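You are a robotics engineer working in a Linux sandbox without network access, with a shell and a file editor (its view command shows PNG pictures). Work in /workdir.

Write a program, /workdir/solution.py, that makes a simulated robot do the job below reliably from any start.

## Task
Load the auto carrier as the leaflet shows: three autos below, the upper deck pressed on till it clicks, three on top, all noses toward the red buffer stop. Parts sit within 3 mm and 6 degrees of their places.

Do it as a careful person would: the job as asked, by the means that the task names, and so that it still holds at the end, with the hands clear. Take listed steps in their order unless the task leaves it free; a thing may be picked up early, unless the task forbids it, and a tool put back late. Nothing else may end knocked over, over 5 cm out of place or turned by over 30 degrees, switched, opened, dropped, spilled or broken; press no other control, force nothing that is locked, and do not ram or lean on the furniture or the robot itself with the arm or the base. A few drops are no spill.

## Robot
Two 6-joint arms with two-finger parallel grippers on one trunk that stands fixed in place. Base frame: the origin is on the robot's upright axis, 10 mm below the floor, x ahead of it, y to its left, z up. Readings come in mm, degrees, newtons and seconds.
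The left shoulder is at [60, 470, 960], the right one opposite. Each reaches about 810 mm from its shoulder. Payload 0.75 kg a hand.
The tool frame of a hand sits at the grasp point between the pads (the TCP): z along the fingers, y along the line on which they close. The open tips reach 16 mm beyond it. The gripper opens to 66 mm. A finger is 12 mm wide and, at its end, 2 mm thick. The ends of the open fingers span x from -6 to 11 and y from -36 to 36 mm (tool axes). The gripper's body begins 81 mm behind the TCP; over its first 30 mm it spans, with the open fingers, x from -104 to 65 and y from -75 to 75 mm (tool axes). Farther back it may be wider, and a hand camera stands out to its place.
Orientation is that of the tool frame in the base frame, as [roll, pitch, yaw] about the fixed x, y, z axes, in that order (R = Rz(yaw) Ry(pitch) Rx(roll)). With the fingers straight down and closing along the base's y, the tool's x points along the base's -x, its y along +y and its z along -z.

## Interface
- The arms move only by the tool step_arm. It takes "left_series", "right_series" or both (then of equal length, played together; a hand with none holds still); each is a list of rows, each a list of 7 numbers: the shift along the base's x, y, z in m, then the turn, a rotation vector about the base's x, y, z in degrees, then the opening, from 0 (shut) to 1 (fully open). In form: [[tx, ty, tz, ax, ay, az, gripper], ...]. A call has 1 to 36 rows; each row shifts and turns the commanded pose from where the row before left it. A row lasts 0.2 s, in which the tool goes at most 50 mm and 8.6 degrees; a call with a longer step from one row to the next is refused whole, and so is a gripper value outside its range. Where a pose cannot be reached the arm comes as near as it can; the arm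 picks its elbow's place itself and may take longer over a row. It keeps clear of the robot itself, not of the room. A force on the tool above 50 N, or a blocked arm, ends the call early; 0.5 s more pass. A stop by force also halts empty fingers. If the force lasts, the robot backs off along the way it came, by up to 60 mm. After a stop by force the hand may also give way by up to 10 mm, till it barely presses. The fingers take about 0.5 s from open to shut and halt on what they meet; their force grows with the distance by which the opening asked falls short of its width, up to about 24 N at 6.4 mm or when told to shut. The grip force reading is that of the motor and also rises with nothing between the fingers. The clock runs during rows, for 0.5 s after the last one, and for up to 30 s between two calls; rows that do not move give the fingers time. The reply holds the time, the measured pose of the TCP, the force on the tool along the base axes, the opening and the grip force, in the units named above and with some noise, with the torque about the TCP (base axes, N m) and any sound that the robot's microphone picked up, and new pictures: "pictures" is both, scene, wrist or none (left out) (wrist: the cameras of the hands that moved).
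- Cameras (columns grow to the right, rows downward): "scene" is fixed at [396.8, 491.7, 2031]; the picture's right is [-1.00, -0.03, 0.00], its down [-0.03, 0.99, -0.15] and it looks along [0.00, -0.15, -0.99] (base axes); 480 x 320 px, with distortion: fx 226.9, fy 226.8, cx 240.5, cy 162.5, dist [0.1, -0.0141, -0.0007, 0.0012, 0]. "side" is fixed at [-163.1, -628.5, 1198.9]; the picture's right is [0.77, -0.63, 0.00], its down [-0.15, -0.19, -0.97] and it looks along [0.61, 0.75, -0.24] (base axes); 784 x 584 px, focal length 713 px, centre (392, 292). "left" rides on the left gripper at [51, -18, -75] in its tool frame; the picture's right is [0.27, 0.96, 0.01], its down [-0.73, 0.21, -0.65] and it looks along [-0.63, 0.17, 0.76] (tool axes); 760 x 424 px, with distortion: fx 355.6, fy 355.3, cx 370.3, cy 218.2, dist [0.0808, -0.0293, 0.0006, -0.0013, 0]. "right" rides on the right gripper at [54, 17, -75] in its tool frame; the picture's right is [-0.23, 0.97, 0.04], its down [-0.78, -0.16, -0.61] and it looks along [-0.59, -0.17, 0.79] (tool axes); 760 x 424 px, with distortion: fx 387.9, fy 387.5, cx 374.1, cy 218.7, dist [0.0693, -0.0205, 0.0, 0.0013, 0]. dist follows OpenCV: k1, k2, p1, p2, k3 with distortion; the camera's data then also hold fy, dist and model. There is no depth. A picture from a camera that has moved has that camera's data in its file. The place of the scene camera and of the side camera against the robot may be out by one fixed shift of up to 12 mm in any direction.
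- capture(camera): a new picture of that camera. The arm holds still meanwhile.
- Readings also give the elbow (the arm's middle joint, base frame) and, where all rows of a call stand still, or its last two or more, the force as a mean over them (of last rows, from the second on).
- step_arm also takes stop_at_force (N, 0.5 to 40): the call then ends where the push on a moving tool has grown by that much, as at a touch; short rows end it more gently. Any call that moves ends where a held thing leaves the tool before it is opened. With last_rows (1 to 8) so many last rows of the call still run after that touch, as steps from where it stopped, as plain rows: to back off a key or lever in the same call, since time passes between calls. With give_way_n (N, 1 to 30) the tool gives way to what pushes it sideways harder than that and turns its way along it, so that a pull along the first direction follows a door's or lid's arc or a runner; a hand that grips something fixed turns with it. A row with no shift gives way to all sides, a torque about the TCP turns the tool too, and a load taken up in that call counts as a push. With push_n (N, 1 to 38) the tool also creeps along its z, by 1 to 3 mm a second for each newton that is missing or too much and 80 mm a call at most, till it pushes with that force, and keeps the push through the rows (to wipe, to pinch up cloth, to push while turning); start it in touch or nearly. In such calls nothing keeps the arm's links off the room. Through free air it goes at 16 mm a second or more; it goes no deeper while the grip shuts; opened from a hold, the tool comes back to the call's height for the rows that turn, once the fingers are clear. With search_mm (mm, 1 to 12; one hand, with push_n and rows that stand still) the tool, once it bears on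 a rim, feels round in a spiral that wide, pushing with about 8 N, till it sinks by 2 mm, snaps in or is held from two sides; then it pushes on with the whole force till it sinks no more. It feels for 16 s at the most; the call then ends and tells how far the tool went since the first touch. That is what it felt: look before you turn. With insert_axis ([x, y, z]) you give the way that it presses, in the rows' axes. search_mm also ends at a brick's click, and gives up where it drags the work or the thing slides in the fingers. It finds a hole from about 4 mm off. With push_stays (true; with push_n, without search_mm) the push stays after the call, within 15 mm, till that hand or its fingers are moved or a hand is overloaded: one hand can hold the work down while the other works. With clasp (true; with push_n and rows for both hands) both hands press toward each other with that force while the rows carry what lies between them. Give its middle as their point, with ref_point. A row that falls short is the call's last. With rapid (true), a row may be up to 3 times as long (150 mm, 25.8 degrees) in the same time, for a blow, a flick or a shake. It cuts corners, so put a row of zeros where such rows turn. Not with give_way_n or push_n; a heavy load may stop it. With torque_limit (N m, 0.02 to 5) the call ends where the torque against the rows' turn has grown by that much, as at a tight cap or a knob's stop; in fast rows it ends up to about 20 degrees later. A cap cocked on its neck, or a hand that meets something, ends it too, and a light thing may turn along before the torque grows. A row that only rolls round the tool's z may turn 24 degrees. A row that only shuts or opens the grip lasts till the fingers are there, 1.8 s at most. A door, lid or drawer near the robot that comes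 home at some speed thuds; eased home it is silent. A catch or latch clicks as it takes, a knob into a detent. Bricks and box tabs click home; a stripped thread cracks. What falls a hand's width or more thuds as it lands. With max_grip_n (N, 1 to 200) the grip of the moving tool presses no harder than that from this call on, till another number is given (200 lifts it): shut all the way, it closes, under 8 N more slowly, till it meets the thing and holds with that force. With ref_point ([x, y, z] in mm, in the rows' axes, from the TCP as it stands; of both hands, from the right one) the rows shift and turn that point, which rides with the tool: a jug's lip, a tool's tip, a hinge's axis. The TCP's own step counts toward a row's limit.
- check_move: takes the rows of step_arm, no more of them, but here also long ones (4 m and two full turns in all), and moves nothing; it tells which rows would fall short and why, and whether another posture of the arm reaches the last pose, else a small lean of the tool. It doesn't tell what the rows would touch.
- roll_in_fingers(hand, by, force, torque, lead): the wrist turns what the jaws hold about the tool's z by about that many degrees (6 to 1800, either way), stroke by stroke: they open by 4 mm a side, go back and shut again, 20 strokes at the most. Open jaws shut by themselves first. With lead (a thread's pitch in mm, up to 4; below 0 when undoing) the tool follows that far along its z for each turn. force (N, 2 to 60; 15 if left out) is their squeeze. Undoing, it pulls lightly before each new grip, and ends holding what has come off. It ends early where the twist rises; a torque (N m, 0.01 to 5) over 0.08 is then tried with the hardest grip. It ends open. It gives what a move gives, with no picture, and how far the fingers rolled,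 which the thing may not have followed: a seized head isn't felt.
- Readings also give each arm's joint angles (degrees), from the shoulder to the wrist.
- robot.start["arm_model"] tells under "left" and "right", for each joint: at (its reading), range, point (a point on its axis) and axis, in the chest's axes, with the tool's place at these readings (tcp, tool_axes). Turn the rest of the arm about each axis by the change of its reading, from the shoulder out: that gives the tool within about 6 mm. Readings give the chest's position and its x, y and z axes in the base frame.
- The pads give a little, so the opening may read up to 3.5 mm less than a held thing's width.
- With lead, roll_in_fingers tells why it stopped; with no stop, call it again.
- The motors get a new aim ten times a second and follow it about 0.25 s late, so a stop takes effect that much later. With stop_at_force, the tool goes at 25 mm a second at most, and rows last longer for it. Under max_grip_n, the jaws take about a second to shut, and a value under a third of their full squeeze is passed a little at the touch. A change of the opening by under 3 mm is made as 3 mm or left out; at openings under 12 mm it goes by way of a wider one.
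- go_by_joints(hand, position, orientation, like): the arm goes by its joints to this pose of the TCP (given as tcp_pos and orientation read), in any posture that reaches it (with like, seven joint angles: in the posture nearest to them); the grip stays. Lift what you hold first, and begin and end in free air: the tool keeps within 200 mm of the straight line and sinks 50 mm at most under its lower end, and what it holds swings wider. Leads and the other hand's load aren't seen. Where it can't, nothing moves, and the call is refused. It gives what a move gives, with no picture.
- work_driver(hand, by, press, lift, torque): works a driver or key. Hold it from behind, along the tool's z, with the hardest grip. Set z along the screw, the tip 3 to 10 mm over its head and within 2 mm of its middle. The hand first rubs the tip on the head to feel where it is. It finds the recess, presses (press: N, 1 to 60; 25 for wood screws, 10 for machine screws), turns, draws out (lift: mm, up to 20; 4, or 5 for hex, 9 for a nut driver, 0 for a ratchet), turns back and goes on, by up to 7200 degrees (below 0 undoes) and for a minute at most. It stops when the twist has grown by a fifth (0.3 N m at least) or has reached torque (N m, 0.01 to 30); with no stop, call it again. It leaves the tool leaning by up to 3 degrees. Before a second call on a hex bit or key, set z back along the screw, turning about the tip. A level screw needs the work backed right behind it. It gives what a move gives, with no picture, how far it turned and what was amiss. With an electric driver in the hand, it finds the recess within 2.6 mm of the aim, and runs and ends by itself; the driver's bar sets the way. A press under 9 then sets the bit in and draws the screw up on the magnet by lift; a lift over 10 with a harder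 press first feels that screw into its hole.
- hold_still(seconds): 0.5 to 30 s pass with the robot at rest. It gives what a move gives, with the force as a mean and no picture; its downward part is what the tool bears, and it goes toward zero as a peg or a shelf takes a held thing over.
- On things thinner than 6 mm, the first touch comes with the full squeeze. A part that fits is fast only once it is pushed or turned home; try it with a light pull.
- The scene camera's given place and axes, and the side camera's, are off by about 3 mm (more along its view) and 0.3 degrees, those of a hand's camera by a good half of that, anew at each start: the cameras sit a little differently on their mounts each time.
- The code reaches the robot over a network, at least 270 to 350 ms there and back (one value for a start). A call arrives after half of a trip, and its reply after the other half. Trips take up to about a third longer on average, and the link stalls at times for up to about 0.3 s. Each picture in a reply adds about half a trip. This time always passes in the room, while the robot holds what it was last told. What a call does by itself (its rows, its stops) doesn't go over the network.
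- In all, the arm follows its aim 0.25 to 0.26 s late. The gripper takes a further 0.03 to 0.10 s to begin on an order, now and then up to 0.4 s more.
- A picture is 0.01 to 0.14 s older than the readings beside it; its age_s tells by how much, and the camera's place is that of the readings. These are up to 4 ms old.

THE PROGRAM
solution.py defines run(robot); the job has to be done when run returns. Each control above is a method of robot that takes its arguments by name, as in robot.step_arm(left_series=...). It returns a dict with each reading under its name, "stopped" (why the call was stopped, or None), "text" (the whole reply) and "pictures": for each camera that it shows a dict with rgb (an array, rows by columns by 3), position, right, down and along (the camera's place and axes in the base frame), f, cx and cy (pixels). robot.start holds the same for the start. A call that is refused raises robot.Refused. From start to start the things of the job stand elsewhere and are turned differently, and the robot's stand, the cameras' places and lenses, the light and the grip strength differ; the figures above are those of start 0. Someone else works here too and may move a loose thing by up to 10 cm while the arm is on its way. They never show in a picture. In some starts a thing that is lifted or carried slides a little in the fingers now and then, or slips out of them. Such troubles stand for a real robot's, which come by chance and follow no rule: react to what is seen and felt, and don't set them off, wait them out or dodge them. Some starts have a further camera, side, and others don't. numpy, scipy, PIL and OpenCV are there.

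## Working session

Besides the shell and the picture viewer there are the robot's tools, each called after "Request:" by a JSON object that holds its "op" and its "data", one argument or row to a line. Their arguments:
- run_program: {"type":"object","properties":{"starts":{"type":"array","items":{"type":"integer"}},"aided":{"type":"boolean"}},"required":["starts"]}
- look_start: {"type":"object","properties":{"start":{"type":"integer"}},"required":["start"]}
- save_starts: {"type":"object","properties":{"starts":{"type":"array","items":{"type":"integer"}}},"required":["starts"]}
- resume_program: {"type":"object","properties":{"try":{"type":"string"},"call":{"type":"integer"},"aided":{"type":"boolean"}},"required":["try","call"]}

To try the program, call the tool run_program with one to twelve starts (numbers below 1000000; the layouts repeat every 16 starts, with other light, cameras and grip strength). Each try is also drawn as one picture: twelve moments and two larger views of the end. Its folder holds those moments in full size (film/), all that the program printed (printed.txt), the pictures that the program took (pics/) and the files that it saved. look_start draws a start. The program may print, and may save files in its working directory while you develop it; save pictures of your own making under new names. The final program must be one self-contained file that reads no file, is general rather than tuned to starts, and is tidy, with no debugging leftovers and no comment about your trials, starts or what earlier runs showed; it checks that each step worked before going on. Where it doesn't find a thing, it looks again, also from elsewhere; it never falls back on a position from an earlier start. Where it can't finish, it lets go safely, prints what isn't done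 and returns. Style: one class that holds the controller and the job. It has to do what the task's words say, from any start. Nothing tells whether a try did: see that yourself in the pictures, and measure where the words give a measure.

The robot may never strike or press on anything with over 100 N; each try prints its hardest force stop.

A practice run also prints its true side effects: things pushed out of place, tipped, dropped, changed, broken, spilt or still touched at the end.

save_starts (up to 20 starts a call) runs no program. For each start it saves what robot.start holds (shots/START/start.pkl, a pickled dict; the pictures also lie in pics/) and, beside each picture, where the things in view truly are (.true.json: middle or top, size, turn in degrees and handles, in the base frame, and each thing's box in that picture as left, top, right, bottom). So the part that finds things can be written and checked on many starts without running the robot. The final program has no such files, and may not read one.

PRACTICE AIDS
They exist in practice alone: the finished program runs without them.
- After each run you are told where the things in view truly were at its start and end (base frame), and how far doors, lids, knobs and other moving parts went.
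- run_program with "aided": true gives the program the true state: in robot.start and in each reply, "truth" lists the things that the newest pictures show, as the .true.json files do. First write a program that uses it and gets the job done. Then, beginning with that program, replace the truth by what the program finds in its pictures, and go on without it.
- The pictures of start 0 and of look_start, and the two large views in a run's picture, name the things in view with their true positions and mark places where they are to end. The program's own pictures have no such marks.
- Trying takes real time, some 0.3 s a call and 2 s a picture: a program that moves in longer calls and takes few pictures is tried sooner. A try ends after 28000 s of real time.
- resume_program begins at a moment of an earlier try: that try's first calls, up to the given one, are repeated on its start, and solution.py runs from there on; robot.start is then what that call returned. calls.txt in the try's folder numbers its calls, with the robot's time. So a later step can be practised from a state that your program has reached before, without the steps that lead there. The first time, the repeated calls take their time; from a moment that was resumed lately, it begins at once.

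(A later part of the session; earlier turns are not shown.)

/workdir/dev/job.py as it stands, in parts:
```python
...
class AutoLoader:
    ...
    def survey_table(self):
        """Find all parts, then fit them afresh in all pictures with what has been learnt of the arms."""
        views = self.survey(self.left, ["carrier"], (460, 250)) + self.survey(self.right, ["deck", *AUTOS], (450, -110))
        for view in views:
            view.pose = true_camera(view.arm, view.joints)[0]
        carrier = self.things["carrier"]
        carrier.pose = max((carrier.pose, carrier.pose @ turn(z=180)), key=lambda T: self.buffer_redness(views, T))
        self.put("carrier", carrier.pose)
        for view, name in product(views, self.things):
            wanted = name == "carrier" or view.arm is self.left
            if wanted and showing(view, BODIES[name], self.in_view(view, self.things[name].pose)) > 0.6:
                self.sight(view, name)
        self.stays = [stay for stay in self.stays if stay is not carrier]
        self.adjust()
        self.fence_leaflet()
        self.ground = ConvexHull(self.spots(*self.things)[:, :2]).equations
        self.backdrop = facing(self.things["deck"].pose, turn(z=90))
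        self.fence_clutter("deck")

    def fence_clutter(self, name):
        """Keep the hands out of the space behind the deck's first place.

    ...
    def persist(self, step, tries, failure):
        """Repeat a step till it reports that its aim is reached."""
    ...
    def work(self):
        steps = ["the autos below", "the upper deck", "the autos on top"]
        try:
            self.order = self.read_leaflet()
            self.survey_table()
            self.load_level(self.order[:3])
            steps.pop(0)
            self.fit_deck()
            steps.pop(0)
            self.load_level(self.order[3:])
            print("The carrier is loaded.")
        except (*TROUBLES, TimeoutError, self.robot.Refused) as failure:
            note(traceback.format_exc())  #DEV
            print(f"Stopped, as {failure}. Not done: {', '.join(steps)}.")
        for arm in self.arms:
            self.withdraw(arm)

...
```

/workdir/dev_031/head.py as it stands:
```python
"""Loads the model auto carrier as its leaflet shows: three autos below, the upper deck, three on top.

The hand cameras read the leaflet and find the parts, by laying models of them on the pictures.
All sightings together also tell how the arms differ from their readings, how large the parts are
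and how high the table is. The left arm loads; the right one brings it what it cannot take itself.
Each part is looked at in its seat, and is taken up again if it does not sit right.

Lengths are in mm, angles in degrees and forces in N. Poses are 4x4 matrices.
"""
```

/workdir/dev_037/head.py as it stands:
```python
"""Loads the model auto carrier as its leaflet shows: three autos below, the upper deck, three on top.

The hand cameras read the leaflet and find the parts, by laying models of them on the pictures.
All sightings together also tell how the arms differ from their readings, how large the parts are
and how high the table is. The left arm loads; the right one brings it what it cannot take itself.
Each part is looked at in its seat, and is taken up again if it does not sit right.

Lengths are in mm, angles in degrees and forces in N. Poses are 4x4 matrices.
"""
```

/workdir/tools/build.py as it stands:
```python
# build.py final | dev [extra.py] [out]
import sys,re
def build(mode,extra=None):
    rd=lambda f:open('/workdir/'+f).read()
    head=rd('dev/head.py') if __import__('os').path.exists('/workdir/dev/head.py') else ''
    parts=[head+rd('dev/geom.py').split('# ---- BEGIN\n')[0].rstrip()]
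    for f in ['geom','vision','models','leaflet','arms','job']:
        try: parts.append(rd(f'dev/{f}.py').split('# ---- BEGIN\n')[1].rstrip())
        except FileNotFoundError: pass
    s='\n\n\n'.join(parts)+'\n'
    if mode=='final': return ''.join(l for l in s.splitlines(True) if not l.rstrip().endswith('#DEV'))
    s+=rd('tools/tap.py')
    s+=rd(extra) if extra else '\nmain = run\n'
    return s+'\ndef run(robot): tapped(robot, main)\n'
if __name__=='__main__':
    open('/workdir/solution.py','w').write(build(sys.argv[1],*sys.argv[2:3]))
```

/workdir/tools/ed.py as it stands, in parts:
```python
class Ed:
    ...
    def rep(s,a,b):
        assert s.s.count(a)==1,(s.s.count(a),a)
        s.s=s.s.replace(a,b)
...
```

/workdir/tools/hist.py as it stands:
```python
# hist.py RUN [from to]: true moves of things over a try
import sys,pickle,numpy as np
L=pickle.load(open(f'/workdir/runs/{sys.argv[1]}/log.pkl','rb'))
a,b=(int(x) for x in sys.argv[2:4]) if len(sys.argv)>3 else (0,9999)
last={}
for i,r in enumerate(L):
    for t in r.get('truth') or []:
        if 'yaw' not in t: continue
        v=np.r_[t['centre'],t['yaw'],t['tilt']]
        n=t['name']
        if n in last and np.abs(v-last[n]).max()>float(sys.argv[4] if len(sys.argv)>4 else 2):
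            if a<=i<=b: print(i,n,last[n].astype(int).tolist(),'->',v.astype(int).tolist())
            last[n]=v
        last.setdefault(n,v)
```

```bash
cd /workdir && cat > /tmp/e.py <<'E'
import sys; sys.path.insert(0,'tools')
from ed import Ed
with Ed('dev/job.py') as e:
    e.rep("""        self.fence_clutter("deck")

""","""        self.fence_clutter("deck")
        return True

""")
    e.rep("""            self.survey_table()
""","""            self.persist(self.survey_table, 3, "not all parts were found")
""")
E
python3 /tmp/e.py && python3 tools/build.py dev exp/all.py && python3 -c "import solution"; cat tools/end.py | head -30
```

```text
# end.py runs/...: parts that are off their seats at the end of aided tries
import sys,pickle,numpy as np
for run in sys.argv[1:]:
    L=pickle.load(open(run+'/log.pkl','rb'));T={};out=[]
    for r in L:
        for t in r.get('truth') or []: T[t['name']]=t
    c=T['auto carrier'];s=c['size'][0]/300;a=np.radians(c['yaw'])
    for n,t in T.items():
        if n=='upper deck' or n.split()[-1] in ('coupe','wagon','van','pickup') and n.split()[1]=='model':
            d=np.subtract(t['centre'],c['centre']);x=d[0]*np.cos(a)+d[1]*np.sin(a);y=-d[0]*np.sin(a)+d[1]*np.cos(a);x-=72*s*round(x/72/s);w=(t['yaw']-c['yaw']+90)%180-90
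            if np.hypot(x,y)>2.2 or abs(w)>2 or t['tilt']-c['tilt']>(0 if 'deck' in n else 1): out.append('%s x%.1f y%.1f w%d t%d/%d'%(n.split()[0],x,y,w,t['tilt'],c['tilt']))
    if out: print(run[5:],'; '.join(out))
```

Request:
{"op": "run_program", "data": {
  "starts": [126,127,128,129,130,131,132,133,134,135,136,137],
  "aided": true
}}

```text
start 126: the program ran to its end; ended at 690 s after 299 calls; force stops 0; side effects: none; picture: runs/039_start126/film.png
truly, at the start (base frame, mm): auto carrier middle [468.0, 225.0, 826.0], turned -5.0 degrees; red model coupe middle [321.0, -71.0, 817.0], turned -40.0 degrees; orange model wagon middle [321.0, -150.0, 819.0], turned 47.0 degrees; yellow model pickup middle [362.0, -230.0, 819.0], turned -156.0 degrees; blue model van middle [301.0, -236.0, 819.0], turned 109.0 degrees; white model coupe middle [339.0, 28.0, 818.0], turned 26.0 degrees; teal model wagon middle [388.0, -13.0, 819.0], turned -85.0 degrees; upper deck middle [482.0, -59.0, 824.0], turned -117.0 degrees; board of autos middle [398.0, -120.0, 808.0], turned -96.0 degrees; model auto transporter middle [591.0, -229.0, 893.0], turned -97.0 degrees; painting stand middle [591.0, -229.0, 859.0], turned -97.0 degrees; tweezer leg middle [595.0, -75.0, 810.0], turned to -0.0 degrees (shut 0.0, open 3.0); steel tweezers middle [602.0, -78.0, 806.0], turned 161.0 degrees; sliding door of the long model boxcar middle [626.0, 219.0, 839.0], slid to -0.0 (shut 0.0, open 26.0); long model boxcar middle [642.0, 217.0, 835.0], turned -98.0 degrees; plain end truck of the long model boxcar middle [633.0, 150.0, 815.0], turned to 0.0 degrees (shut -15.0, open 15.0)
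truly, at the end (base frame, mm): auto carrier middle [467.0, 226.0, 826.0], turned -5.0 degrees; red model coupe middle [398.0, 232.0, 848.0], turned -4.0 degrees; orange model wagon middle [466.0, 225.0, 848.0], turned -5.0 degrees; yellow model pickup middle [535.0, 220.0, 849.0], turned -5.0 degrees; blue model van middle [397.0, 233.0, 869.0], turned -5.0 degrees; white model coupe middle [466.0, 225.0, 870.0], turned -5.0 degrees; teal model wagon middle [536.0, 220.0, 871.0], turned -6.0 degrees; upper deck middle [467.0, 226.0, 853.0], turned 175.0 degrees; board of autos middle [396.0, -120.0, 808.0], turned -96.0 degrees; model auto transporter middle [591.0, -229.0, 893.0], turned -97.0 degrees; kit box lid middle [531.0, -510.0, 852.0], turned -63.0 degrees; kit box middle [531.0, -510.0, 834.0], turned -63.0 degrees; painting stand middle [591.0, -229.0, 859.0], turned -97.0 degrees; resin floor casting middle [662.0, -305.0, 807.0], turned -101.0 degrees
truly, parts that move: tweezer leg turns from 0 (shut) to 3 (open) degrees: -0 at the start, -0 to -0 on the way, -0 at the end; sliding door of the long model boxcar slides from 0 (shut) to 26 (open) mm: -0 at the start, -0 to -0 on the way, 0 at the end; plain end truck of the long model boxcar turns from -15 (shut) to 15 (open) degrees: 0 at the start, 0 to 0 on the way, 0 at the end; inner plain end wheelset of the long model boxcar turns from 0 (shut) to 360 (open) degrees: 0 at the start, 0 to 0.1 on the way, 0.1 at the end; brake end truck of the long model boxcar turns from -15 (shut) to 15 (open) degrees: 0 at the start, 0 to 0 on the way, 0 at the end; outer brake end wheelset of the long model boxcar turns from 0 (shut) to 360 (open) degrees: 0 at the start, 0 to 0.2 on the way, 0.2 at the end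; outer brake end wheelset of the roofwalk model box turns from 0 (shut) to 360 (open) degrees: 0 at the start, 0 to 0.2 on the way, 0.2 at the end; outer plain end wheelset of the long model boxcar turns from 0 (shut) to 360 (open) degrees: 0 at the start, 0 to 0.1 on the way, 0.1 at the end
The carrier is loaded.
calls 299 pics 82 real 831 cpu 74

start 127: the program ran to its end; ended at 829 s after 384 calls; force stops 0; side effects: none; picture: runs/039_start127/film.png
truly, at the start (base frame, mm): auto carrier middle [543.0, 137.0, 813.0], turned 21.0 degrees; red model coupe middle [455.0, -123.0, 806.0], turned 95.0 degrees; teal model wagon middle [409.0, -15.0, 806.0], turned 23.0 degrees; yellow model pickup middle [380.0, -133.0, 806.0], turned 78.0 degrees; blue model van middle [488.0, -17.0, 806.0], turned -157.0 degrees; white model coupe middle [424.0, -213.0, 806.0], turned -82.0 degrees; orange model wagon middle [371.0, -204.0, 806.0], turned 71.0 degrees; upper deck middle [514.0, -156.0, 810.0], turned -114.0 degrees; board of autos middle [449.0, -135.0, 795.0], turned -107.0 degrees; sliding door of the long model boxcar middle [703.0, 157.0, 824.0], slid to -0.0 (shut 0.0, open 24.0); long model boxcar middle [719.0, 153.0, 820.0], turned -104.0 degrees; plain end truck of the long model boxcar middle [704.0, 92.0, 801.0], turned to 0.0 degrees (shut -15.0, open 15.0); outer plain end wheelset of the long model boxcar middle [701.0, 83.0, 800.0], turned to 0.0 degrees (shut 0.0, open 360.0); brake end truck of the long model boxcar middle [734.0, 214.0, 801.0], turned to -0.0 degrees (shut -15.0, open 15.0); model auto transporter middle [620.0, -262.0, 890.0], turned -114.0 degrees; roofwalk model boxcar middle [751.0, 130.0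, 820.0], turned -104.0 degrees
truly, at the end (base frame, mm): auto carrier middle [543.0, 136.0, 813.0], turned 21.0 degrees; red model coupe middle [476.0, 110.0, 835.0], turned 21.0 degrees; teal model wagon middle [543.0, 136.0, 836.0], turned 21.0 degrees; yellow model pickup middle [609.0, 161.0, 837.0], turned 21.0 degrees; blue model van middle [476.0, 112.0, 857.0], turned 21.0 degrees; white model coupe middle [542.0, 135.0, 858.0], turned 21.0 degrees; orange model wagon middle [609.0, 161.0, 859.0], turned 20.0 degrees; upper deck middle [543.0, 136.0, 841.0], turned 21.0 degrees; board of autos middle [449.0, -136.0, 795.0], turned -107.0 degrees; model auto transporter middle [620.0, -262.0, 890.0], turned -114.0 degrees; painting stand middle [620.0, -262.0, 852.0], turned -114.0 degrees; kit box lid middle [578.0, -579.0, 839.0], turned -65.0 degrees
truly, parts that move: sliding door of the long model boxcar slides from 0 (shut) to 24 (open) mm: -0 at the start, -0 to -0 on the way, -0 at the end; plain end truck of the long model boxcar turns from -15 (shut) to 15 (open) degrees: 0 at the start, 0 to 0 on the way, 0 at the end; outer plain end wheelset of the long model boxcar turns from 0 (shut) to 360 (open) degrees: 0 at the start, 0 to 0 on the way, 0 at the end; brake end truck of the long model boxcar turns from -15 (shut) to 15 (open) degrees: -0 at the start, -0 to -0 on the way, -0 at the end; tweezer leg turns from 0 (shut) to 3 (open) degrees: -0 at the start, -0 to -0 on the way, -0 at the end; inner plain end wheelset of the long model boxcar turns from 0 (shut) to 360 (open) degrees: 0 at the start, 0 to 0 on the way, 0 at the end; inner brake end wheelset of the long model boxcar turns from 0 (shut) to 360 (open) degrees: 0 at the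 start, 0 to 0 on the way, 0 at the end; outer brake end wheelset of the long model boxcar turns from 0 (shut) to 360 (open) degrees: 0 at the start, 0 to 0 on the way, 0 at the end
The carrier is loaded.
calls 384 pics 104 real 930 cpu 75

start 128: the program ran to its end; ended at 576 s after 243 calls; force stops 0; side effects: none; picture: runs/039_start128/film.png
truly, at the start (base frame, mm): auto carrier middle [455.0, 220.0, 833.0], turned -134.0 degrees; red model coupe middle [410.0, -77.0, 824.0], turned -50.0 degrees; teal model wagon middle [473.0, -16.0, 824.0], turned -115.0 degrees; yellow model pickup middle [403.0, -151.0, 824.0], turned 81.0 degrees; blue model van middle [441.0, -183.0, 824.0], turned 70.0 degrees; white model coupe middle [391.0, 33.0, 822.0], turned -70.0 degrees; orange model wagon middle [478.0, 52.0, 822.0], turned -50.0 degrees; upper deck middle [544.0, -156.0, 830.0], turned -71.0 degrees; board of autos middle [468.0, -82.0, 813.0], turned -81.0 degrees; sliding door of the long model boxcar middle [603.0, 300.0, 842.0], slid to 0.0 (shut 0.0, open 24.0); long model boxcar middle [619.0, 303.0, 838.0], turned -79.0 degrees; plain end truck of the long model boxcar middle [631.0, 240.0, 819.0], turned to 0.0 degrees (shut -15.0, open 15.0); brake end truck of the long model boxcar middle [607.0, 365.0, 819.0], turned to 0.0 degrees (shut -15.0, open 15.0); roofwalk model boxcar middle [658.0, 295.0, 838.0], turned -79.0 degrees; heavily chipped model boxcar middle [695.0, 303.0, 837.0], turned -79.0 degrees; paint-stained mixing cup middle [677.0, 403.0, 829.0], turned -79.0 degrees
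truly, at the end (base frame, mm): auto carrier middle [455.0, 220.0, 833.0], turned -134.0 degrees; red model coupe middle [509.0, 275.0, 859.0], turned -134.0 degrees; teal model wagon middle [455.0, 220.0, 858.0], turned -134.0 degrees; yellow model pickup middle [400.0, 164.0, 857.0], turned -134.0 degrees; blue model van middle [509.0, 275.0, 883.0], turned -133.0 degrees; white model coupe middle [454.0, 220.0, 882.0], turned -134.0 degrees; orange model wagon middle [399.0, 165.0, 881.0], turned -134.0 degrees; upper deck middle [454.0, 220.0, 863.0], turned -134.0 degrees; board of autos middle [470.0, -79.0, 813.0], turned -82.0 degrees; sliding door of the long model boxcar middle [603.0, 300.0, 842.0], slid to 0.0 (shut 0.0, open 24.0); long model boxcar middle [619.0, 303.0, 838.0], turned -79.0 degrees; model auto transporter middle [681.0, -150.0, 910.0], turned -74.0 degrees; roofwalk model boxcar middle [658.0, 295.0, 838.0], turned -79.0 degrees
truly, parts that move: sliding door of the long model boxcar slides from 0 (shut) to 24 (open) mm: 0 at the start, 0 to 0 on the way, 0 at the end; plain end truck of the long model boxcar turns from -15 (shut) to 15 (open) degrees: 0 at the start, 0 to 0 on the way, 0 at the end; brake end truck of the long model boxcar turns from -15 (shut) to 15 (open) degrees: 0 at the start, 0 to 0 on the way, 0 at the end; tweezer leg turns from 0 (shut) to 3 (open) degrees: -0 at the start, -0 to -0 on the way, -0 at the end; outer plain end wheelset of the long model boxcar turns from 0 (shut) to 360 (open) degrees: 0 at the start, 0 to 0 on the way, 0 at the end
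The carrier is loaded.
calls 243 pics 65 real 689 cpu 57

start 129: the program ran to its end; ended at 531 s after 234 calls; force stops 0; side effects: none; picture: runs/039_start129/film.png
truly, at the start (base frame, mm): auto carrier middle [538.0, 337.0, 824.0], turned -103.0 degrees; red model coupe middle [411.0, -3.0, 819.0], turned -16.0 degrees; orange model wagon middle [432.0, 76.0, 819.0], turned 78.0 degrees; yellow model pickup middle [384.0, 60.0, 819.0], turned 95.0 degrees; blue model van middle [379.0, -56.0, 819.0], turned 66.0 degrees; white model coupe middle [411.0, -155.0, 819.0], turned -172.0 degrees; teal model wagon middle [453.0, -122.0, 819.0], turned -15.0 degrees; upper deck middle [500.0, 0.0, 823.0], turned 93.0 degrees; board of autos middle [439.0, -27.0, 808.0], turned -85.0 degrees; model auto transporter middle [608.0, -166.0, 898.0], turned -104.0 degrees; sliding door of the long model boxcar middle [655.0, 284.0, 838.0], slid to 0.0 (shut 0.0, open 25.0); painting stand middle [608.0, -166.0, 862.0], turned -104.0 degrees; long model boxcar middle [671.0, 282.0, 834.0], turned -97.0 degrees; plain end truck of the long model boxcar middle [664.0, 219.0, 815.0], turned to 0.0 degrees (shut -15.0, open 15.0); outer plain end wheelset of the long model boxcar middle [663.0, 210.0, 814.0], turned to 0.0 degrees (shut 0.0, open 360.0); roofwalk model boxcar middle [706.0, 263.0, 834.0], turned -97.0 degrees
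truly, at the end (base frame, mm): auto carrier middle [538.0, 337.0, 824.0], turned -103.0 degrees; red model coupe middle [553.0, 403.0, 846.0], turned -103.0 degrees; orange model wagon middle [538.0, 337.0, 846.0], turned -103.0 degrees; yellow model pickup middle [523.0, 271.0, 846.0], turned -103.0 degrees; blue model van middle [553.0, 403.0, 867.0], turned -104.0 degrees; white model coupe middle [538.0, 337.0, 867.0], turned -103.0 degrees; teal model wagon middle [523.0, 271.0, 867.0], turned -103.0 degrees; upper deck middle [538.0, 337.0, 851.0], turned -103.0 degrees; model auto transporter middle [608.0, -166.0, 898.0], turned -104.0 degrees; kit box lid middle [574.0, -489.0, 853.0], turned -77.0 degrees; kit box middle [574.0, -489.0, 834.0], turned -77.0 degrees; board of autos middle [439.0, -27.0, 808.0], turned -85.0 degrees; painting stand middle [608.0, -166.0, 862.0], turned -104.0 degrees
truly, parts that move: sliding door of the long model boxcar slides from 0 (shut) to 25 (open) mm: 0 at the start, 0 to 0 on the way, 0 at the end; plain end truck of the long model boxcar turns from -15 (shut) to 15 (open) degrees: 0 at the start, 0 to 0 on the way, 0 at the end; outer plain end wheelset of the long model boxcar turns from 0 (shut) to 360 (open) degrees: 0 at the start, 0 to 0 on the way, 0 at the end; brake end truck of the long model boxcar turns from -15 (shut) to 15 (open) degrees: -0 at the start, -0 to -0 on the way, -0 at the end; tweezer leg turns from 0 (shut) to 3 (open) degrees: -0 at the start, -0 to -0 on the way, -0 at the end; outer brake end wheelset of the long model boxcar turns from 0 (shut) to 360 (open) degrees: 0 at the start, 0 to 0 on the way, 0 at the end; inner brake end wheelset of the long model boxcar turns from 0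 (shut) to 360 (open) degrees: 0 at the start, 0 to 0 on the way, 0 at the end; outer brake end wheelset of the heavily chipped mo turns from 0 (shut) to 360 (open) degrees: 0 at the start, 0 to 0 on the way, 0 at the end
The carrier is loaded.
calls 234 pics 64 real 622 cpu 59

start 130: the program ran to its end; ended at 780 s after 332 calls; force stops 0; side effects: none; picture: runs/039_start130/film.png
truly, at the start (base frame, mm): auto carrier middle [468.0, 168.0, 822.0], turned -94.0 degrees; red model coupe middle [519.0, -277.0, 816.0], turned 179.0 degrees; orange model wagon middle [510.0, -186.0, 816.0], turned 113.0 degrees; yellow model pickup middle [460.0, -230.0, 816.0], turned 111.0 degrees; blue model van middle [439.0, -89.0, 816.0], turned 43.0 degrees; white model coupe middle [501.0, -71.0, 816.0], turned 129.0 degrees; teal model wagon middle [449.0, -159.0, 816.0], turned 37.0 degrees; upper deck middle [572.0, -147.0, 821.0], turned 100.0 degrees; board of autos middle [511.0, -157.0, 805.0], turned -80.0 degrees; sliding door of the long model boxcar middle [639.0, 190.0, 834.0], slid to 0.0 (shut 0.0, open 24.0); long model boxcar middle [654.0, 193.0, 830.0], turned -79.0 degrees; plain end truck of the long model boxcar middle [667.0, 131.0, 811.0], turned to 0.0 degrees (shut -15.0, open 15.0); brake end truck of the long model boxcar middle [642.0, 255.0, 811.0], turned to -0.0 degrees (shut -15.0, open 15.0); roofwalk model boxcar middle [693.0, 185.0, 831.0], turned -79.0 degrees; model auto transporter middle [770.0, -266.0, 898.0], turned -92.0 degrees; heavily chipped model boxcar middle [730.0, 193.0, 829.0], turned -79.0 degrees
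truly, at the end (base frame, mm): auto carrier middle [468.0, 168.0, 822.0], turned -94.0 degrees; red model coupe middle [473.0, 241.0, 846.0], turned -94.0 degrees; orange model wagon middle [467.0, 167.0, 846.0], turned -94.0 degrees; yellow model pickup middle [462.0, 94.0, 846.0], turned -94.0 degrees; blue model van middle [472.0, 241.0, 869.0], turned -94.0 degrees; white model coupe middle [467.0, 167.0, 869.0], turned -94.0 degrees; teal model wagon middle [462.0, 94.0, 869.0], turned -94.0 degrees; upper deck middle [468.0, 168.0, 851.0], turned 86.0 degrees; board of autos middle [508.0, -161.0, 805.0], turned -81.0 degrees; auto carrier leaflet middle [377.0, 598.0, 931.0], turned -80.0 degrees
truly, parts that move: sliding door of the long model boxcar slides from 0 (shut) to 24 (open) mm: 0 at the start, 0 to 0 on the way, 0 at the end; plain end truck of the long model boxcar turns from -15 (shut) to 15 (open) degrees: 0 at the start, 0 to 0 on the way, 0 at the end; brake end truck of the long model boxcar turns from -15 (shut) to 15 (open) degrees: -0 at the start, -0 to -0 on the way, -0 at the end; tweezer leg turns from 0 (shut) to 3 (open) degrees: -0 at the start, -0 to -0 on the way, -0 at the end; outer brake end wheelset of the long model boxcar turns from 0 (shut) to 360 (open) degrees: 0 at the start, 0 to 0 on the way, 0 at the end; inner brake end wheelset of the long model boxcar turns from 0 (shut) to 360 (open) degrees: 0 at the start, 0 to 0 on the way, 0 at the end; inner plain end wheelset of the long model boxcar turns from 0 (shut) to 360 (open) degrees: 0 at the start, 0 to 0 on the way, 0 at the end; outer plain end wheelset of the long model boxcar turns from 0 (shut) to 360 (open) degrees: 0 at the start, 0 to 0 on the way, 0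 at the end
The carrier is loaded.
calls 332 pics 84 real 891 cpu 68

start 131: the program ran to its end; ended at 753 s after 318 calls; force stops 0; side effects: none; picture: runs/039_start131/film.png
truly, at the start (base frame, mm): auto carrier middle [518.0, 285.0, 813.0], turned -75.0 degrees; red model coupe middle [480.0, 1.0, 807.0], turned -75.0 degrees; teal model wagon middle [489.0, -139.0, 807.0], turned -83.0 degrees; yellow model pickup middle [566.0, -90.0, 807.0], turned 6.0 degrees; blue model van middle [484.0, -66.0, 807.0], turned -32.0 degrees; white model coupe middle [544.0, -194.0, 807.0], turned -177.0 degrees; orange model wagon middle [529.0, -30.0, 807.0], turned 98.0 degrees; upper deck middle [625.0, -61.0, 812.0], turned 99.0 degrees; board of autos middle [558.0, -93.0, 796.0], turned -86.0 degrees
truly, at the end (base frame, mm): auto carrier middle [516.0, 285.0, 813.0], turned -74.0 degrees; red model coupe middle [497.0, 354.0, 836.0], turned -74.0 degrees; teal model wagon middle [517.0, 285.0, 836.0], turned -74.0 degrees; yellow model pickup middle [537.0, 216.0, 836.0], turned -74.0 degrees; blue model van middle [496.0, 354.0, 859.0], turned -74.0 degrees; white model coupe middle [516.0, 285.0, 859.0], turned -74.0 degrees; orange model wagon middle [537.0, 216.0, 859.0], turned -73.0 degrees; upper deck middle [516.0, 285.0, 841.0], turned 106.0 degrees; board of autos middle [558.0, -93.0, 796.0], turned -86.0 degrees
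truly, parts that move: sliding door of the long model boxcar slides from 0 (shut) to 25 (open) mm: 0 at the start, 0 to 0 on the way, 0 at the end; brake end truck of the long model boxcar turns from -15 (shut) to 15 (open) degrees: 0 at the start, 0 to 0 on the way, 0 at the end; plain end truck of the long model boxcar turns from -15 (shut) to 15 (open) degrees: 0 at the start, 0 to 0 on the way, 0 at the end; outer plain end wheelset of the long model boxcar turns from 0 (shut) to 360 (open) degrees: 0 at the start, 0 to 0 on the way, 0 at the end; tweezer leg turns from 0 (shut) to 3 (open) degrees: -0 at the start, -0 to -0 on the way, -0 at the end; outer brake end wheelset of the long model boxcar turns from 0 (shut) to 360 (open) degrees: 0 at the start, 0 to 0 on the way, 0 at the end; inner brake end wheelset of the long model boxcar turns from 0 (shut) to 360 (open) degrees: 0 at the start, 0 to 0 on the way, 0 at the end; inner plain end wheelset of the long model boxcar turns from 0 (shut) to 360 (open) degrees: 0 at the start, 0 to 0 on the way, 0 at the end
The carrier is loaded.
calls 318 pics 83 real 863 cpu 85

start 132: the program ran to its end; ended at 489 s after 214 calls; force stops 0; side effects: none; picture: runs/039_start132/film.png
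truly, at the start (base frame, mm): auto carrier middle [413.0, 277.0, 811.0], turned 162.0 degrees; red model coupe middle [386.0, -163.0, 806.0], turned -83.0 degrees; orange model wagon middle [400.0, 33.0, 806.0], turned -80.0 degrees; yellow model pickup middle [341.0, 44.0, 806.0], turned -132.0 degrees; blue model van middle [304.0, -140.0, 806.0], turned 121.0 degrees; white model coupe middle [323.0, -42.0, 806.0], turned -127.0 degrees; teal model wagon middle [386.0, -56.0, 806.0], turned -49.0 degrees; upper deck middle [453.0, -78.0, 810.0], turned 78.0 degrees; board of autos middle [390.0, -80.0, 795.0], turned -101.0 degrees; tweezer leg middle [564.0, -67.0, 797.0], turned to -0.0 degrees (shut 0.0, open 3.0); model auto transporter middle [585.0, -264.0, 885.0], turned -85.0 degrees; steel tweezers middle [571.0, -65.0, 794.0], turned -159.0 degrees; painting stand middle [585.0, -264.0, 849.0], turned -85.0 degrees; sliding door of the long model boxcar middle [595.0, 335.0, 826.0], slid to 0.0 (shut 0.0, open 26.0); long model boxcar middle [611.0, 335.0, 822.0], turned -93.0 degrees; plain end truck of the long model boxcar middle [608.0, 268.0, 802.0], turned to 0.0 degrees (shut -15.0, open 15.0)
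truly, at the end (base frame, mm): auto carrier middle [411.0, 278.0, 811.0], turned 162.0 degrees; red model coupe middle [475.0, 257.0, 834.0], turned 162.0 degrees; orange model wagon middle [411.0, 278.0, 833.0], turned 161.0 degrees; yellow model pickup middle [348.0, 299.0, 833.0], turned 161.0 degrees; blue model van middle [475.0, 257.0, 855.0], turned 162.0 degrees; white model coupe middle [411.0, 279.0, 854.0], turned 162.0 degrees; teal model wagon middle [348.0, 300.0, 854.0], turned 162.0 degrees; upper deck middle [411.0, 278.0, 838.0], turned -18.0 degrees; model auto transporter middle [585.0, -264.0, 885.0], turned -85.0 degrees; board of autos middle [389.0, -81.0, 795.0], turned -101.0 degrees; painting stand middle [585.0, -264.0, 849.0], turned -85.0 degrees; sliding door of the long model boxcar middle [595.0, 335.0, 826.0], slid to 0.0 (shut 0.0, open 26.0); long model boxcar middle [611.0, 335.0, 822.0], turned -93.0 degrees; plain end truck of the long model boxcar middle [608.0, 268.0, 802.0], turned to 0.0 degrees (shut -15.0, open 15.0); outer plain end wheelset of the long model boxcar middle [607.0, 259.0, 801.0], turned to 0.0 degrees (shut 0.0, open 360.0); auto carrier leaflet middle [418.0, 651.0, 915.0], turned -89.0 degrees
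truly, parts that move: tweezer leg turns from 0 (shut) to 3 (open) degrees: -0 at the start, -0 to -0 on the way, -0 at the end; sliding door of the long model boxcar slides from 0 (shut) to 26 (open) mm: 0 at the start, 0 to 0 on the way, 0 at the end; plain end truck of the long model boxcar turns from -15 (shut) to 15 (open) degrees: 0 at the start, 0 to 0 on the way, 0 at the end; outer plain end wheelset of the long model boxcar turns from 0 (shut) to 360 (open) degrees: 0 at the start, 0 to 0 on the way, 0 at the end; outer plain end wheelset of the roofwalk model box turns from 0 (shut) to 360 (open) degrees: 0 at the start, 0 to 0 on the way, 0 at the end; brake end truck of the long model boxcar turns from -15 (shut) to 15 (open) degrees: 0 at the start, 0 to 0 on the way, 0 at the end; inner plain end wheelset of the long model boxcar turns from 0 (shut) to 360 (open) degrees: 0 at the start, 0 to 0 on the way, 0 at the end; inner brake end wheelset of the long model boxcar turns from 0 (shut) to 360 (open) degrees: 0 at the start, 0 to 0 on the way, 0 at the end
The carrier is loaded.
calls 214 pics 62 real 590 cpu 63

start 133: the program ran to its end; ended at 686 s after 287 calls; force stops 0; side effects: none; picture: runs/039_start133/film.png
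truly, at the start (base frame, mm): auto carrier middle [474.0, 223.0, 825.0], turned 145.0 degrees; red model coupe middle [483.0, -235.0, 819.0], turned 53.0 degrees; teal model wagon middle [512.0, -25.0, 819.0], turned -22.0 degrees; yellow model pickup middle [442.0, -6.0, 819.0], turned 152.0 degrees; blue model van middle [515.0, -109.0, 819.0], turned 38.0 degrees; white model coupe middle [541.0, -164.0, 819.0], turned 4.0 degrees; orange model wagon middle [470.0, -165.0, 819.0], turned -138.0 degrees; upper deck middle [587.0, -83.0, 824.0], turned 99.0 degrees; board of autos middle [529.0, -93.0, 807.0], turned -81.0 degrees; sliding door of the long model boxcar middle [640.0, 281.0, 837.0], slid to 0.0 (shut 0.0, open 25.0); long model boxcar middle [656.0, 284.0, 833.0], turned -78.0 degrees; plain end truck of the long model boxcar middle [669.0, 221.0, 814.0], turned to 0.0 degrees (shut -15.0, open 15.0); outer plain end wheelset of the long model boxcar middle [671.0, 211.0, 813.0], turned to 0.0 degrees (shut 0.0, open 360.0)
truly, at the end (base frame, mm): auto carrier middle [474.0, 223.0, 825.0], turned 145.0 degrees; red model coupe middle [532.0, 182.0, 848.0], turned 144.0 degrees; teal model wagon middle [474.0, 222.0, 848.0], turned 145.0 degrees; yellow model pickup middle [415.0, 264.0, 847.0], turned 144.0 degrees; blue model van middle [532.0, 182.0, 870.0], turned 145.0 degrees; white model coupe middle [474.0, 222.0, 870.0], turned 146.0 degrees; orange model wagon middle [417.0, 263.0, 871.0], turned 145.0 degrees; upper deck middle [474.0, 223.0, 853.0], turned 145.0 degrees; board of autos middle [528.0, -92.0, 807.0], turned -81.0 degrees; sliding door of the long model boxcar middle [640.0, 281.0, 837.0], slid to 0.0 (shut 0.0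, open 25.0)
truly, parts that move: sliding door of the long model boxcar slides from 0 (shut) to 25 (open) mm: 0 at the start, 0 to 0 on the way, 0 at the end; plain end truck of the long model boxcar turns from -15 (shut) to 15 (open) degrees: 0 at the start, 0 to 0 on the way, 0 at the end; outer plain end wheelset of the long model boxcar turns from 0 (shut) to 360 (open) degrees: 0 at the start, 0 to 0 on the way, 0 at the end; brake end truck of the long model boxcar turns from -15 (shut) to 15 (open) degrees: 0 at the start, 0 to 0 on the way, 0 at the end; outer brake end wheelset of the heavily chipped mo turns from 0 (shut) to 360 (open) degrees: 0 at the start, 0 to 0 on the way, 0 at the end; tweezer leg turns from 0 (shut) to 3 (open) degrees: -0 at the start, -0 to -0 on the way, -0 at the end; inner brake end wheelset of the long model boxcar turns from 0 (shut) to 360 (open) degrees: 0 at the start, 0 to 0 on the way, 0 at the end; outer brake end wheelset of the long model boxcar turns from 0 (shut) to 360 (open) degrees: 0 at the start, 0 to 0 on the way, 0 at the end
The carrier is loaded.
calls 287 pics 75 real 791 cpu 67

start 134: the program ran to its end; ended at 566 s after 280 calls; force stops 0; side effects: none; picture: runs/039_start134/film.png
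truly, at the start (base frame, mm): auto carrier middle [417.0, 370.0, 819.0], turned -152.0 degrees; red model coupe middle [495.0, -68.0, 813.0], turned 77.0 degrees; teal model wagon middle [415.0, -118.0, 811.0], turned -14.0 degrees; yellow model pickup middle [498.0, -133.0, 813.0], turned -163.0 degrees; blue model van middle [448.0, 44.0, 813.0], turned -150.0 degrees; white model coupe middle [512.0, 42.0, 813.0], turned 72.0 degrees; orange model wagon middle [437.0, -56.0, 813.0], turned -177.0 degrees; upper deck middle [567.0, -37.0, 817.0], turned 93.0 degrees; board of autos middle [504.0, -60.0, 802.0], turned -93.0 degrees; sliding door of the long model boxcar middle [590.0, 372.0, 832.0], slid to 0.0 (shut 0.0, open 25.0); long model boxcar middle [606.0, 375.0, 829.0], turned -77.0 degrees; brake end truck of the long model boxcar middle [592.0, 439.0, 809.0], turned to 0.0 degrees (shut -15.0, open 15.0); plain end truck of the long model boxcar middle [620.0, 312.0, 809.0], turned to 0.0 degrees (shut -15.0, open 15.0); roofwalk model boxcar middle [645.0, 369.0, 828.0], turned -78.0 degrees; model auto transporter middle [695.0, -176.0, 893.0], turned -106.0 degrees; heavily chipped model boxcar middle [682.0, 377.0, 826.0], turned -78.0 degrees
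truly, at the end (base frame, mm): auto carrier middle [416.0, 370.0, 819.0], turned -152.0 degrees; red model coupe middle [476.0, 402.0, 842.0], turned -152.0 degrees; teal model wagon middle [416.0, 369.0, 842.0], turned -152.0 degrees; yellow model pickup middle [356.0, 338.0, 841.0], turned -152.0 degrees; blue model van middle [476.0, 402.0, 864.0], turned -152.0 degrees; white model coupe middle [416.0, 370.0, 863.0], turned -152.0 degrees; orange model wagon middle [356.0, 338.0, 862.0], turned -152.0 degrees; upper deck middle [416.0, 370.0, 846.0], turned 28.0 degrees; board of autos middle [504.0, -60.0, 802.0], turned -93.0 degrees; long model boxcar middle [606.0, 375.0, 829.0], turned -77.0 degrees
truly, parts that move: sliding door of the long model boxcar slides from 0 (shut) to 25 (open) mm: 0 at the start, 0 to 0 on the way, 0 at the end; brake end truck of the long model boxcar turns from -15 (shut) to 15 (open) degrees: 0 at the start, 0 to 0 on the way, 0 at the end; plain end truck of the long model boxcar turns from -15 (shut) to 15 (open) degrees: 0 at the start, 0 to 0 on the way, 0 at the end; tweezer leg turns from 0 (shut) to 3 (open) degrees: -0 at the start, -0 to -0 on the way, -0 at the end; inner brake end wheelset of the long model boxcar turns from 0 (shut) to 360 (open) degrees: 0 at the start, 0 to 0 on the way, 0 at the end; outer brake end wheelset of the long model boxcar turns from 0 (shut) to 360 (open) degrees: 0 at the start, 0 to 0 on the way, 0 at the end; inner plain end wheelset of the long model boxcar turns from 0 (shut) to 360 (open) degrees: 0 at the start, 0 to 0 on the way, 0 at the end
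The carrier is loaded.
calls 280 pics 76 real 682 cpu 55

start 135: the program ran to its end; ended at 690 s after 304 calls; force stops 0; side effects: none; picture: runs/039_start135/film.png
truly, at the start (base frame, mm): auto carrier middle [447.0, 225.0, 815.0], turned 107.0 degrees; red model coupe middle [465.0, -250.0, 809.0], turned -124.0 degrees; orange model wagon middle [405.0, -58.0, 809.0], turned -69.0 degrees; yellow model pickup middle [464.0, -49.0, 809.0], turned 91.0 degrees; blue model van middle [473.0, -153.0, 809.0], turned -89.0 degrees; white model coupe middle [400.0, -228.0, 809.0], turned 130.0 degrees; teal model wagon middle [420.0, -135.0, 809.0], turned -82.0 degrees; upper deck middle [543.0, -175.0, 814.0], turned 104.0 degrees; board of autos middle [474.0, -145.0, 798.0], turned -87.0 degrees; sliding door of the long model boxcar middle [608.0, 191.0, 827.0], slid to -0.0 (shut 0.0, open 25.0); long model boxcar middle [624.0, 193.0, 823.0], turned -82.0 degrees; brake end truck of the long model boxcar middle [615.0, 256.0, 804.0], turned to -0.0 degrees (shut -15.0, open 15.0)
truly, at the end (base frame, mm): auto carrier middle [446.0, 226.0, 815.0], turned 108.0 degrees; red model coupe middle [468.0, 157.0, 838.0], turned 108.0 degrees; orange model wagon middle [446.0, 226.0, 838.0], turned 109.0 degrees; yellow model pickup middle [423.0, 294.0, 838.0], turned 108.0 degrees; blue model van middle [468.0, 157.0, 861.0], turned 108.0 degrees; white model coupe middle [446.0, 225.0, 861.0], turned 108.0 degrees; teal model wagon middle [424.0, 295.0, 861.0], turned 108.0 degrees; upper deck middle [446.0, 226.0, 843.0], turned 108.0 degrees; board of autos middle [476.0, -145.0, 798.0], turned -87.0 degrees; auto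 carrier leaflet middle [382.0, 613.0, 917.0], turned -76.0 degrees; model auto transporter middle [686.0, -279.0, 896.0], turned -123.0 degrees; sliding door of the long model boxcar middle [608.0, 191.0, 827.0], slid to -0.0 (shut 0.0, open 25.0)
truly, parts that move: sliding door of the long model boxcar slides from 0 (shut) to 25 (open) mm: -0 at the start, -0 to -0 on the way, -0 at the end; brake end truck of the long model boxcar turns from -15 (shut) to 15 (open) degrees: -0 at the start, -0 to -0 on the way, -0 at the end; plain end truck of the long model boxcar turns from -15 (shut) to 15 (open) degrees: 0 at the start, 0 to 0 on the way, 0 at the end; tweezer leg turns from 0 (shut) to 3 (open) degrees: -0 at the start, -0 to -0 on the way, -0 at the end; inner brake end wheelset of the long model boxcar turns from 0 (shut) to 360 (open) degrees: 0 at the start, 0 to 0 on the way, 0 at the end; outer brake end wheelset of the long model boxcar turns from 0 (shut) to 360 (open) degrees: 0 at the start, 0 to 0 on the way, 0 at the end; inner plain end wheelset of the long model boxcar turns from 0 (shut) to 360 (open) degrees: 0 at the start, 0 to 0 on the way, 0 at the end
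The carrier is loaded.
calls 304 pics 83 real 833 cpu 81

start 136: the program ran to its end; ended at 722 s after 307 calls; force stops 0; side effects: none; picture: runs/039_start136/film.png
truly, at the start (base frame, mm): auto carrier middle [393.0, 156.0, 827.0], turned 97.0 degrees; red model coupe middle [424.0, -280.0, 820.0], turned 97.0 degrees; orange model wagon middle [447.0, -172.0, 820.0], turned 125.0 degrees; yellow model pickup middle [468.0, -263.0, 820.0], turned 99.0 degrees; blue model van middle [356.0, -119.0, 820.0], turned 114.0 degrees; white model coupe middle [358.0, -202.0, 820.0], turned 121.0 degrees; teal model wagon middle [482.0, -77.0, 820.0], turned 161.0 degrees; upper deck middle [517.0, -227.0, 826.0], turned -81.0 degrees; board of autos middle [440.0, -189.0, 809.0], turned -76.0 degrees; sliding door of the long model boxcar middle [577.0, 170.0, 839.0], slid to -0.0 (shut 0.0, open 25.0); long model boxcar middle [593.0, 172.0, 835.0], turned -85.0 degrees; plain end truck of the long model boxcar middle [599.0, 106.0, 815.0], turned to 0.0 degrees (shut -15.0, open 15.0); roofwalk model boxcar middle [631.0, 160.0, 836.0], turned -85.0 degrees; brake end truck of the long model boxcar middle [587.0, 237.0, 815.0], turned to -0.0 degrees (shut -15.0, open 15.0); model auto transporter middle [641.0, -309.0, 902.0], turned -90.0 degrees
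truly, at the end (base frame, mm): auto carrier middle [454.0, 206.0, 827.0], turned 96.0 degrees; red model coupe middle [463.0, 129.0, 852.0], turned 96.0 degrees; orange model wagon middle [454.0, 206.0, 852.0], turned 95.0 degrees; yellow model pickup middle [446.0, 283.0, 852.0], turned 96.0 degrees; blue model van middle [462.0, 129.0, 877.0], turned 97.0 degrees; white model coupe middle [455.0, 206.0, 877.0], turned 97.0 degrees; teal model wagon middle [446.0, 284.0, 877.0], turned 96.0 degrees; upper deck middle [454.0, 206.0, 858.0], turned -84.0 degrees; board of autos middle [442.0, -186.0, 809.0], turned -76.0 degrees; model auto transporter middle [641.0, -309.0, 902.0], turned -90.0 degrees; auto carrier leaflet middle [353.0, 607.0, 936.0], turned -83.0 degrees; painting stand middle [641.0, -309.0, 864.0], turned -90.0 degrees; sliding door of the long model boxcar middle [577.0, 170.0, 839.0], slid to -0.0 (shut 0.0, open 25.0); brake end truck of the long model boxcar middle [587.0, 237.0, 815.0], turned to -0.0 degrees (shut -15.0, open 15.0); long model boxcar middle [593.0, 172.0, 835.0], turned -85.0 degrees; mixing cup middle [507.0, 549.0, 822.0], turned -99.0 degrees
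truly, parts that move: sliding door of the long model boxcar slides from 0 (shut) to 25 (open) mm: -0 at the start, -0 to -0 on the way, -0 at the end; plain end truck of the long model boxcar turns from -15 (shut) to 15 (open) degrees: 0 at the start, 0 to 0 on the way, 0 at the end; brake end truck of the long model boxcar turns from -15 (shut) to 15 (open) degrees: -0 at the start, -0 to -0 on the way, -0 at the end; tweezer leg turns from 0 (shut) to 3 (open) degrees: -0 at the start, -0 to -0 on the way, -0 at the end; outer brake end wheelset of the long model boxcar turns from 0 (shut) to 360 (open) degrees: 0 at the start, 0 to 0 on the way, 0 at the end; inner brake end wheelset of the long model boxcar turns from 0 (shut) to 360 (open) degrees: 0 at the start, 0 to 0 on the way, 0 at the end; inner plain end wheelset of the long model boxcar turns from 0 (shut) to 360 (open) degrees: 0 at the start, 0 to 0 on the way, 0 at the end; outer plain end wheelset of the long model boxcar turns from 0 (shut) to 360 (open) degrees: 0 at the start, 0 to 0 on the way, 0 at the end
The carrier is loaded.
calls 307 pics 81 real 818 cpu 80

start 137: the program ran to its end; ended at 625 s after 287 calls; force stops 0; side effects: none; picture: runs/039_start137/film.png
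truly, at the start (base frame, mm): auto carrier middle [467.0, 260.0, 811.0], turned 106.0 degrees; red model coupe middle [521.0, -202.0, 806.0], turned -40.0 degrees; teal model wagon middle [441.0, -65.0, 805.0], turned 11.0 degrees; yellow model pickup middle [516.0, -137.0, 806.0], turned -29.0 degrees; blue model van middle [458.0, -190.0, 804.0], turned 8.0 degrees; white model coupe middle [430.0, 13.0, 806.0], turned 107.0 degrees; orange model wagon middle [484.0, -1.0, 806.0], turned -61.0 degrees; upper deck middle [571.0, -90.0, 810.0], turned 105.0 degrees; board of autos middle [517.0, -99.0, 795.0], turned -80.0 degrees; sliding door of the long model boxcar middle [620.0, 303.0, 824.0], slid to 0.0 (shut 0.0, open 25.0); long model boxcar middle [635.0, 306.0, 821.0], turned -79.0 degrees; plain end truck of the long model boxcar middle [648.0, 243.0, 801.0], turned to 0.0 degrees (shut -15.0, open 15.0)
truly, at the end (base frame, mm): auto carrier middle [469.0, 261.0, 811.0], turned 106.0 degrees; red model coupe middle [488.0, 193.0, 834.0], turned 107.0 degrees; teal model wagon middle [468.0, 261.0, 834.0], turned 106.0 degrees; yellow model pickup middle [450.0, 328.0, 834.0], turned 106.0 degrees; blue model van middle [488.0, 193.0, 856.0], turned 106.0 degrees; white model coupe middle [468.0, 261.0, 856.0], turned 106.0 degrees; orange model wagon middle [450.0, 328.0, 856.0], turned 106.0 degrees; upper deck middle [469.0, 261.0, 839.0], turned 106.0 degrees; board of autos middle [515.0, -96.0, 795.0], turned -80.0 degrees; auto carrier leaflet middle [383.0, 660.0, 924.0], turned -80.0 degrees; sliding door of the long model boxcar middle [620.0, 303.0, 824.0], slid to 0.0 (shut 0.0, open 25.0)
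truly, parts that move: sliding door of the long model boxcar slides from 0 (shut) to 25 (open) mm: 0 at the start, 0 to 0 on the way, 0 at the end; plain end truck of the long model boxcar turns from -15 (shut) to 15 (open) degrees: 0 at the start, 0 to 0 on the way, 0 at the end; brake end truck of the long model boxcar turns from -15 (shut) to 15 (open) degrees: 0 at the start, 0 to 0 on the way, 0 at the end; tweezer leg turns from 0 (shut) to 3 (open) degrees: -0 at the start, -0 to -0 on the way, -0 at the end; inner plain end wheelset of the long model boxcar turns from 0 (shut) to 360 (open) degrees: 0 at the start, 0 to 0 on the way, 0 at the end; inner brake end wheelset of the long model boxcar turns from 0 (shut) to 360 (open) degrees: 0 at the start, 0 to 0 on the way, 0 at the end; outer brake end wheelset of the long model boxcar turns from 0 (shut) to 360 (open) degrees: 0 at the start, 0 to 0 on the way, 0 at the end; outer plain end wheelset of the long model boxcar turns from 0 (shut) to 360 (open) degrees: 0 at the start, 0 to 0 on the way, 0 at the end
The carrier is loaded.
calls 287 pics 76 real 746 cpu 70
```

```bash
cd /workdir; python3 tools/build.py final; cp -r dev dev_039; cp solution.py dev_039/solution_039.py; grep "SETBACK" runs/039_*/notes.txt | cut -c10-140; python3 tools/end.py runs/039_*; python3 tools/hist.py 039_start136 0 400 4 | grep carrier; for s in runs/039_*; do echo -n "${s:14} "; grep " pick " $s/notes.txt | awk '{printf "%s%s ", substr($3,1,1), substr($4,1,3)}'; echo -n " | pushes: "; grep " push " $s/notes.txt | awk '{printf "%s ", $3}'; echo; done; grep "see yellow" runs/039_start126/notes.txt | head -8
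```

```text
start128/notes.txt:35 SETBACK the red coupe has slipped out of the fingers
start131/notes.txt:207 SETBACK the deck is not where it was
start132/notes.txt:129 SETBACK the blue van is not where it was
start135/notes.txt:28 SETBACK the red coupe is not where it was
start136/notes.txt:62 SETBACK the carrier is not where it was
039_start128 orange x1.2 y-2.1 w0 t1/1
039_start133 orange x-1.6 y-0.1 w0 t3/0
46 auto carrier [393, 156, 827, 97, 0] -> [451, 202, 827, 96, 0]
47 auto carrier [451, 202, 827, 96, 0] -> [457, 205, 827, 96, 0]
126 lred rora lora ryel lyel rdec ldec ldec rblu lblu lwhi ltea  | pushes: 8 16 23 
127 rred lred ltea ryel lyel rdec ldec rblu lblu rwhi lwhi rora lora lblu lwhi lblu  | pushes: 8 16 
128 lred lred ltea ryel lyel rdec ldec rblu lblu lwhi lora  | pushes: 8 16 23 
129 lred lora lyel ldec lblu rwhi lwhi rtea ltea  | pushes: 8 16 23 30 
130 rred lred rora lora ryel lyel rdec ldec rblu lblu rwhi lwhi rtea ltea  | pushes: 8 16 23 
131 lred rtea ltea ryel lyel rdec ldec rblu lblu lblu rwhi lwhi rora lora  | pushes: 8 16 23 30 
132 rred lred lora lyel ldec lblu rblu lblu lwhi ltea  | pushes: 8 16 
133 rred lred ltea lyel rdec ldec rblu lblu rwhi lwhi rora lora  | pushes: 8 
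134 rred lred ltea ryel lyel ltea rdec ldec lblu lwhi lora  | pushes: 8 16 23 
135 rred rred lred lora ryel lyel rdec ldec rblu lblu rwhi lwhi ltea ltea  | pushes: 8 
136 rred lred lred rora lora ryel lyel rdec ldec lblu rwhi lwhi rtea ltea  | pushes: 8 16 23 30 
137 rred lred rtea ltea ryel lyel rdec ldec rblu lblu lwhi lora  | pushes: 8 16 23 
23   see yellow 4 0.34 0.25 67 [ 316. -144.  814.] 
28   see yellow 4 0.38 0.49 60 [ 361. -231.  812.] 
30   see yellow 2 0.70 0.60 130 [ 363. -231.  812.] 
32   see yellow 4 0.57 0.59 129 [-0.72  1.15  1.3   1.98  1.53  1.53] 
56   see yellow 1 0.36 0.43 56 [-0.85 -0.03  0.36 -0.1   1.07  2.95] 
93   see yellow 6 0.36 0.43 59 [-0.63 -0.38  0.32  0.89  1.26  2.25] 
96   see yellow 2 0.80 0.73 217 [-2.2  -1.81 -0.53  1.2  -1.08 -0.58] 
98   see yellow 2 0.76 0.63 237 [-0.53 -0.14  0.06  0.49  1.2  -0.04] 
```

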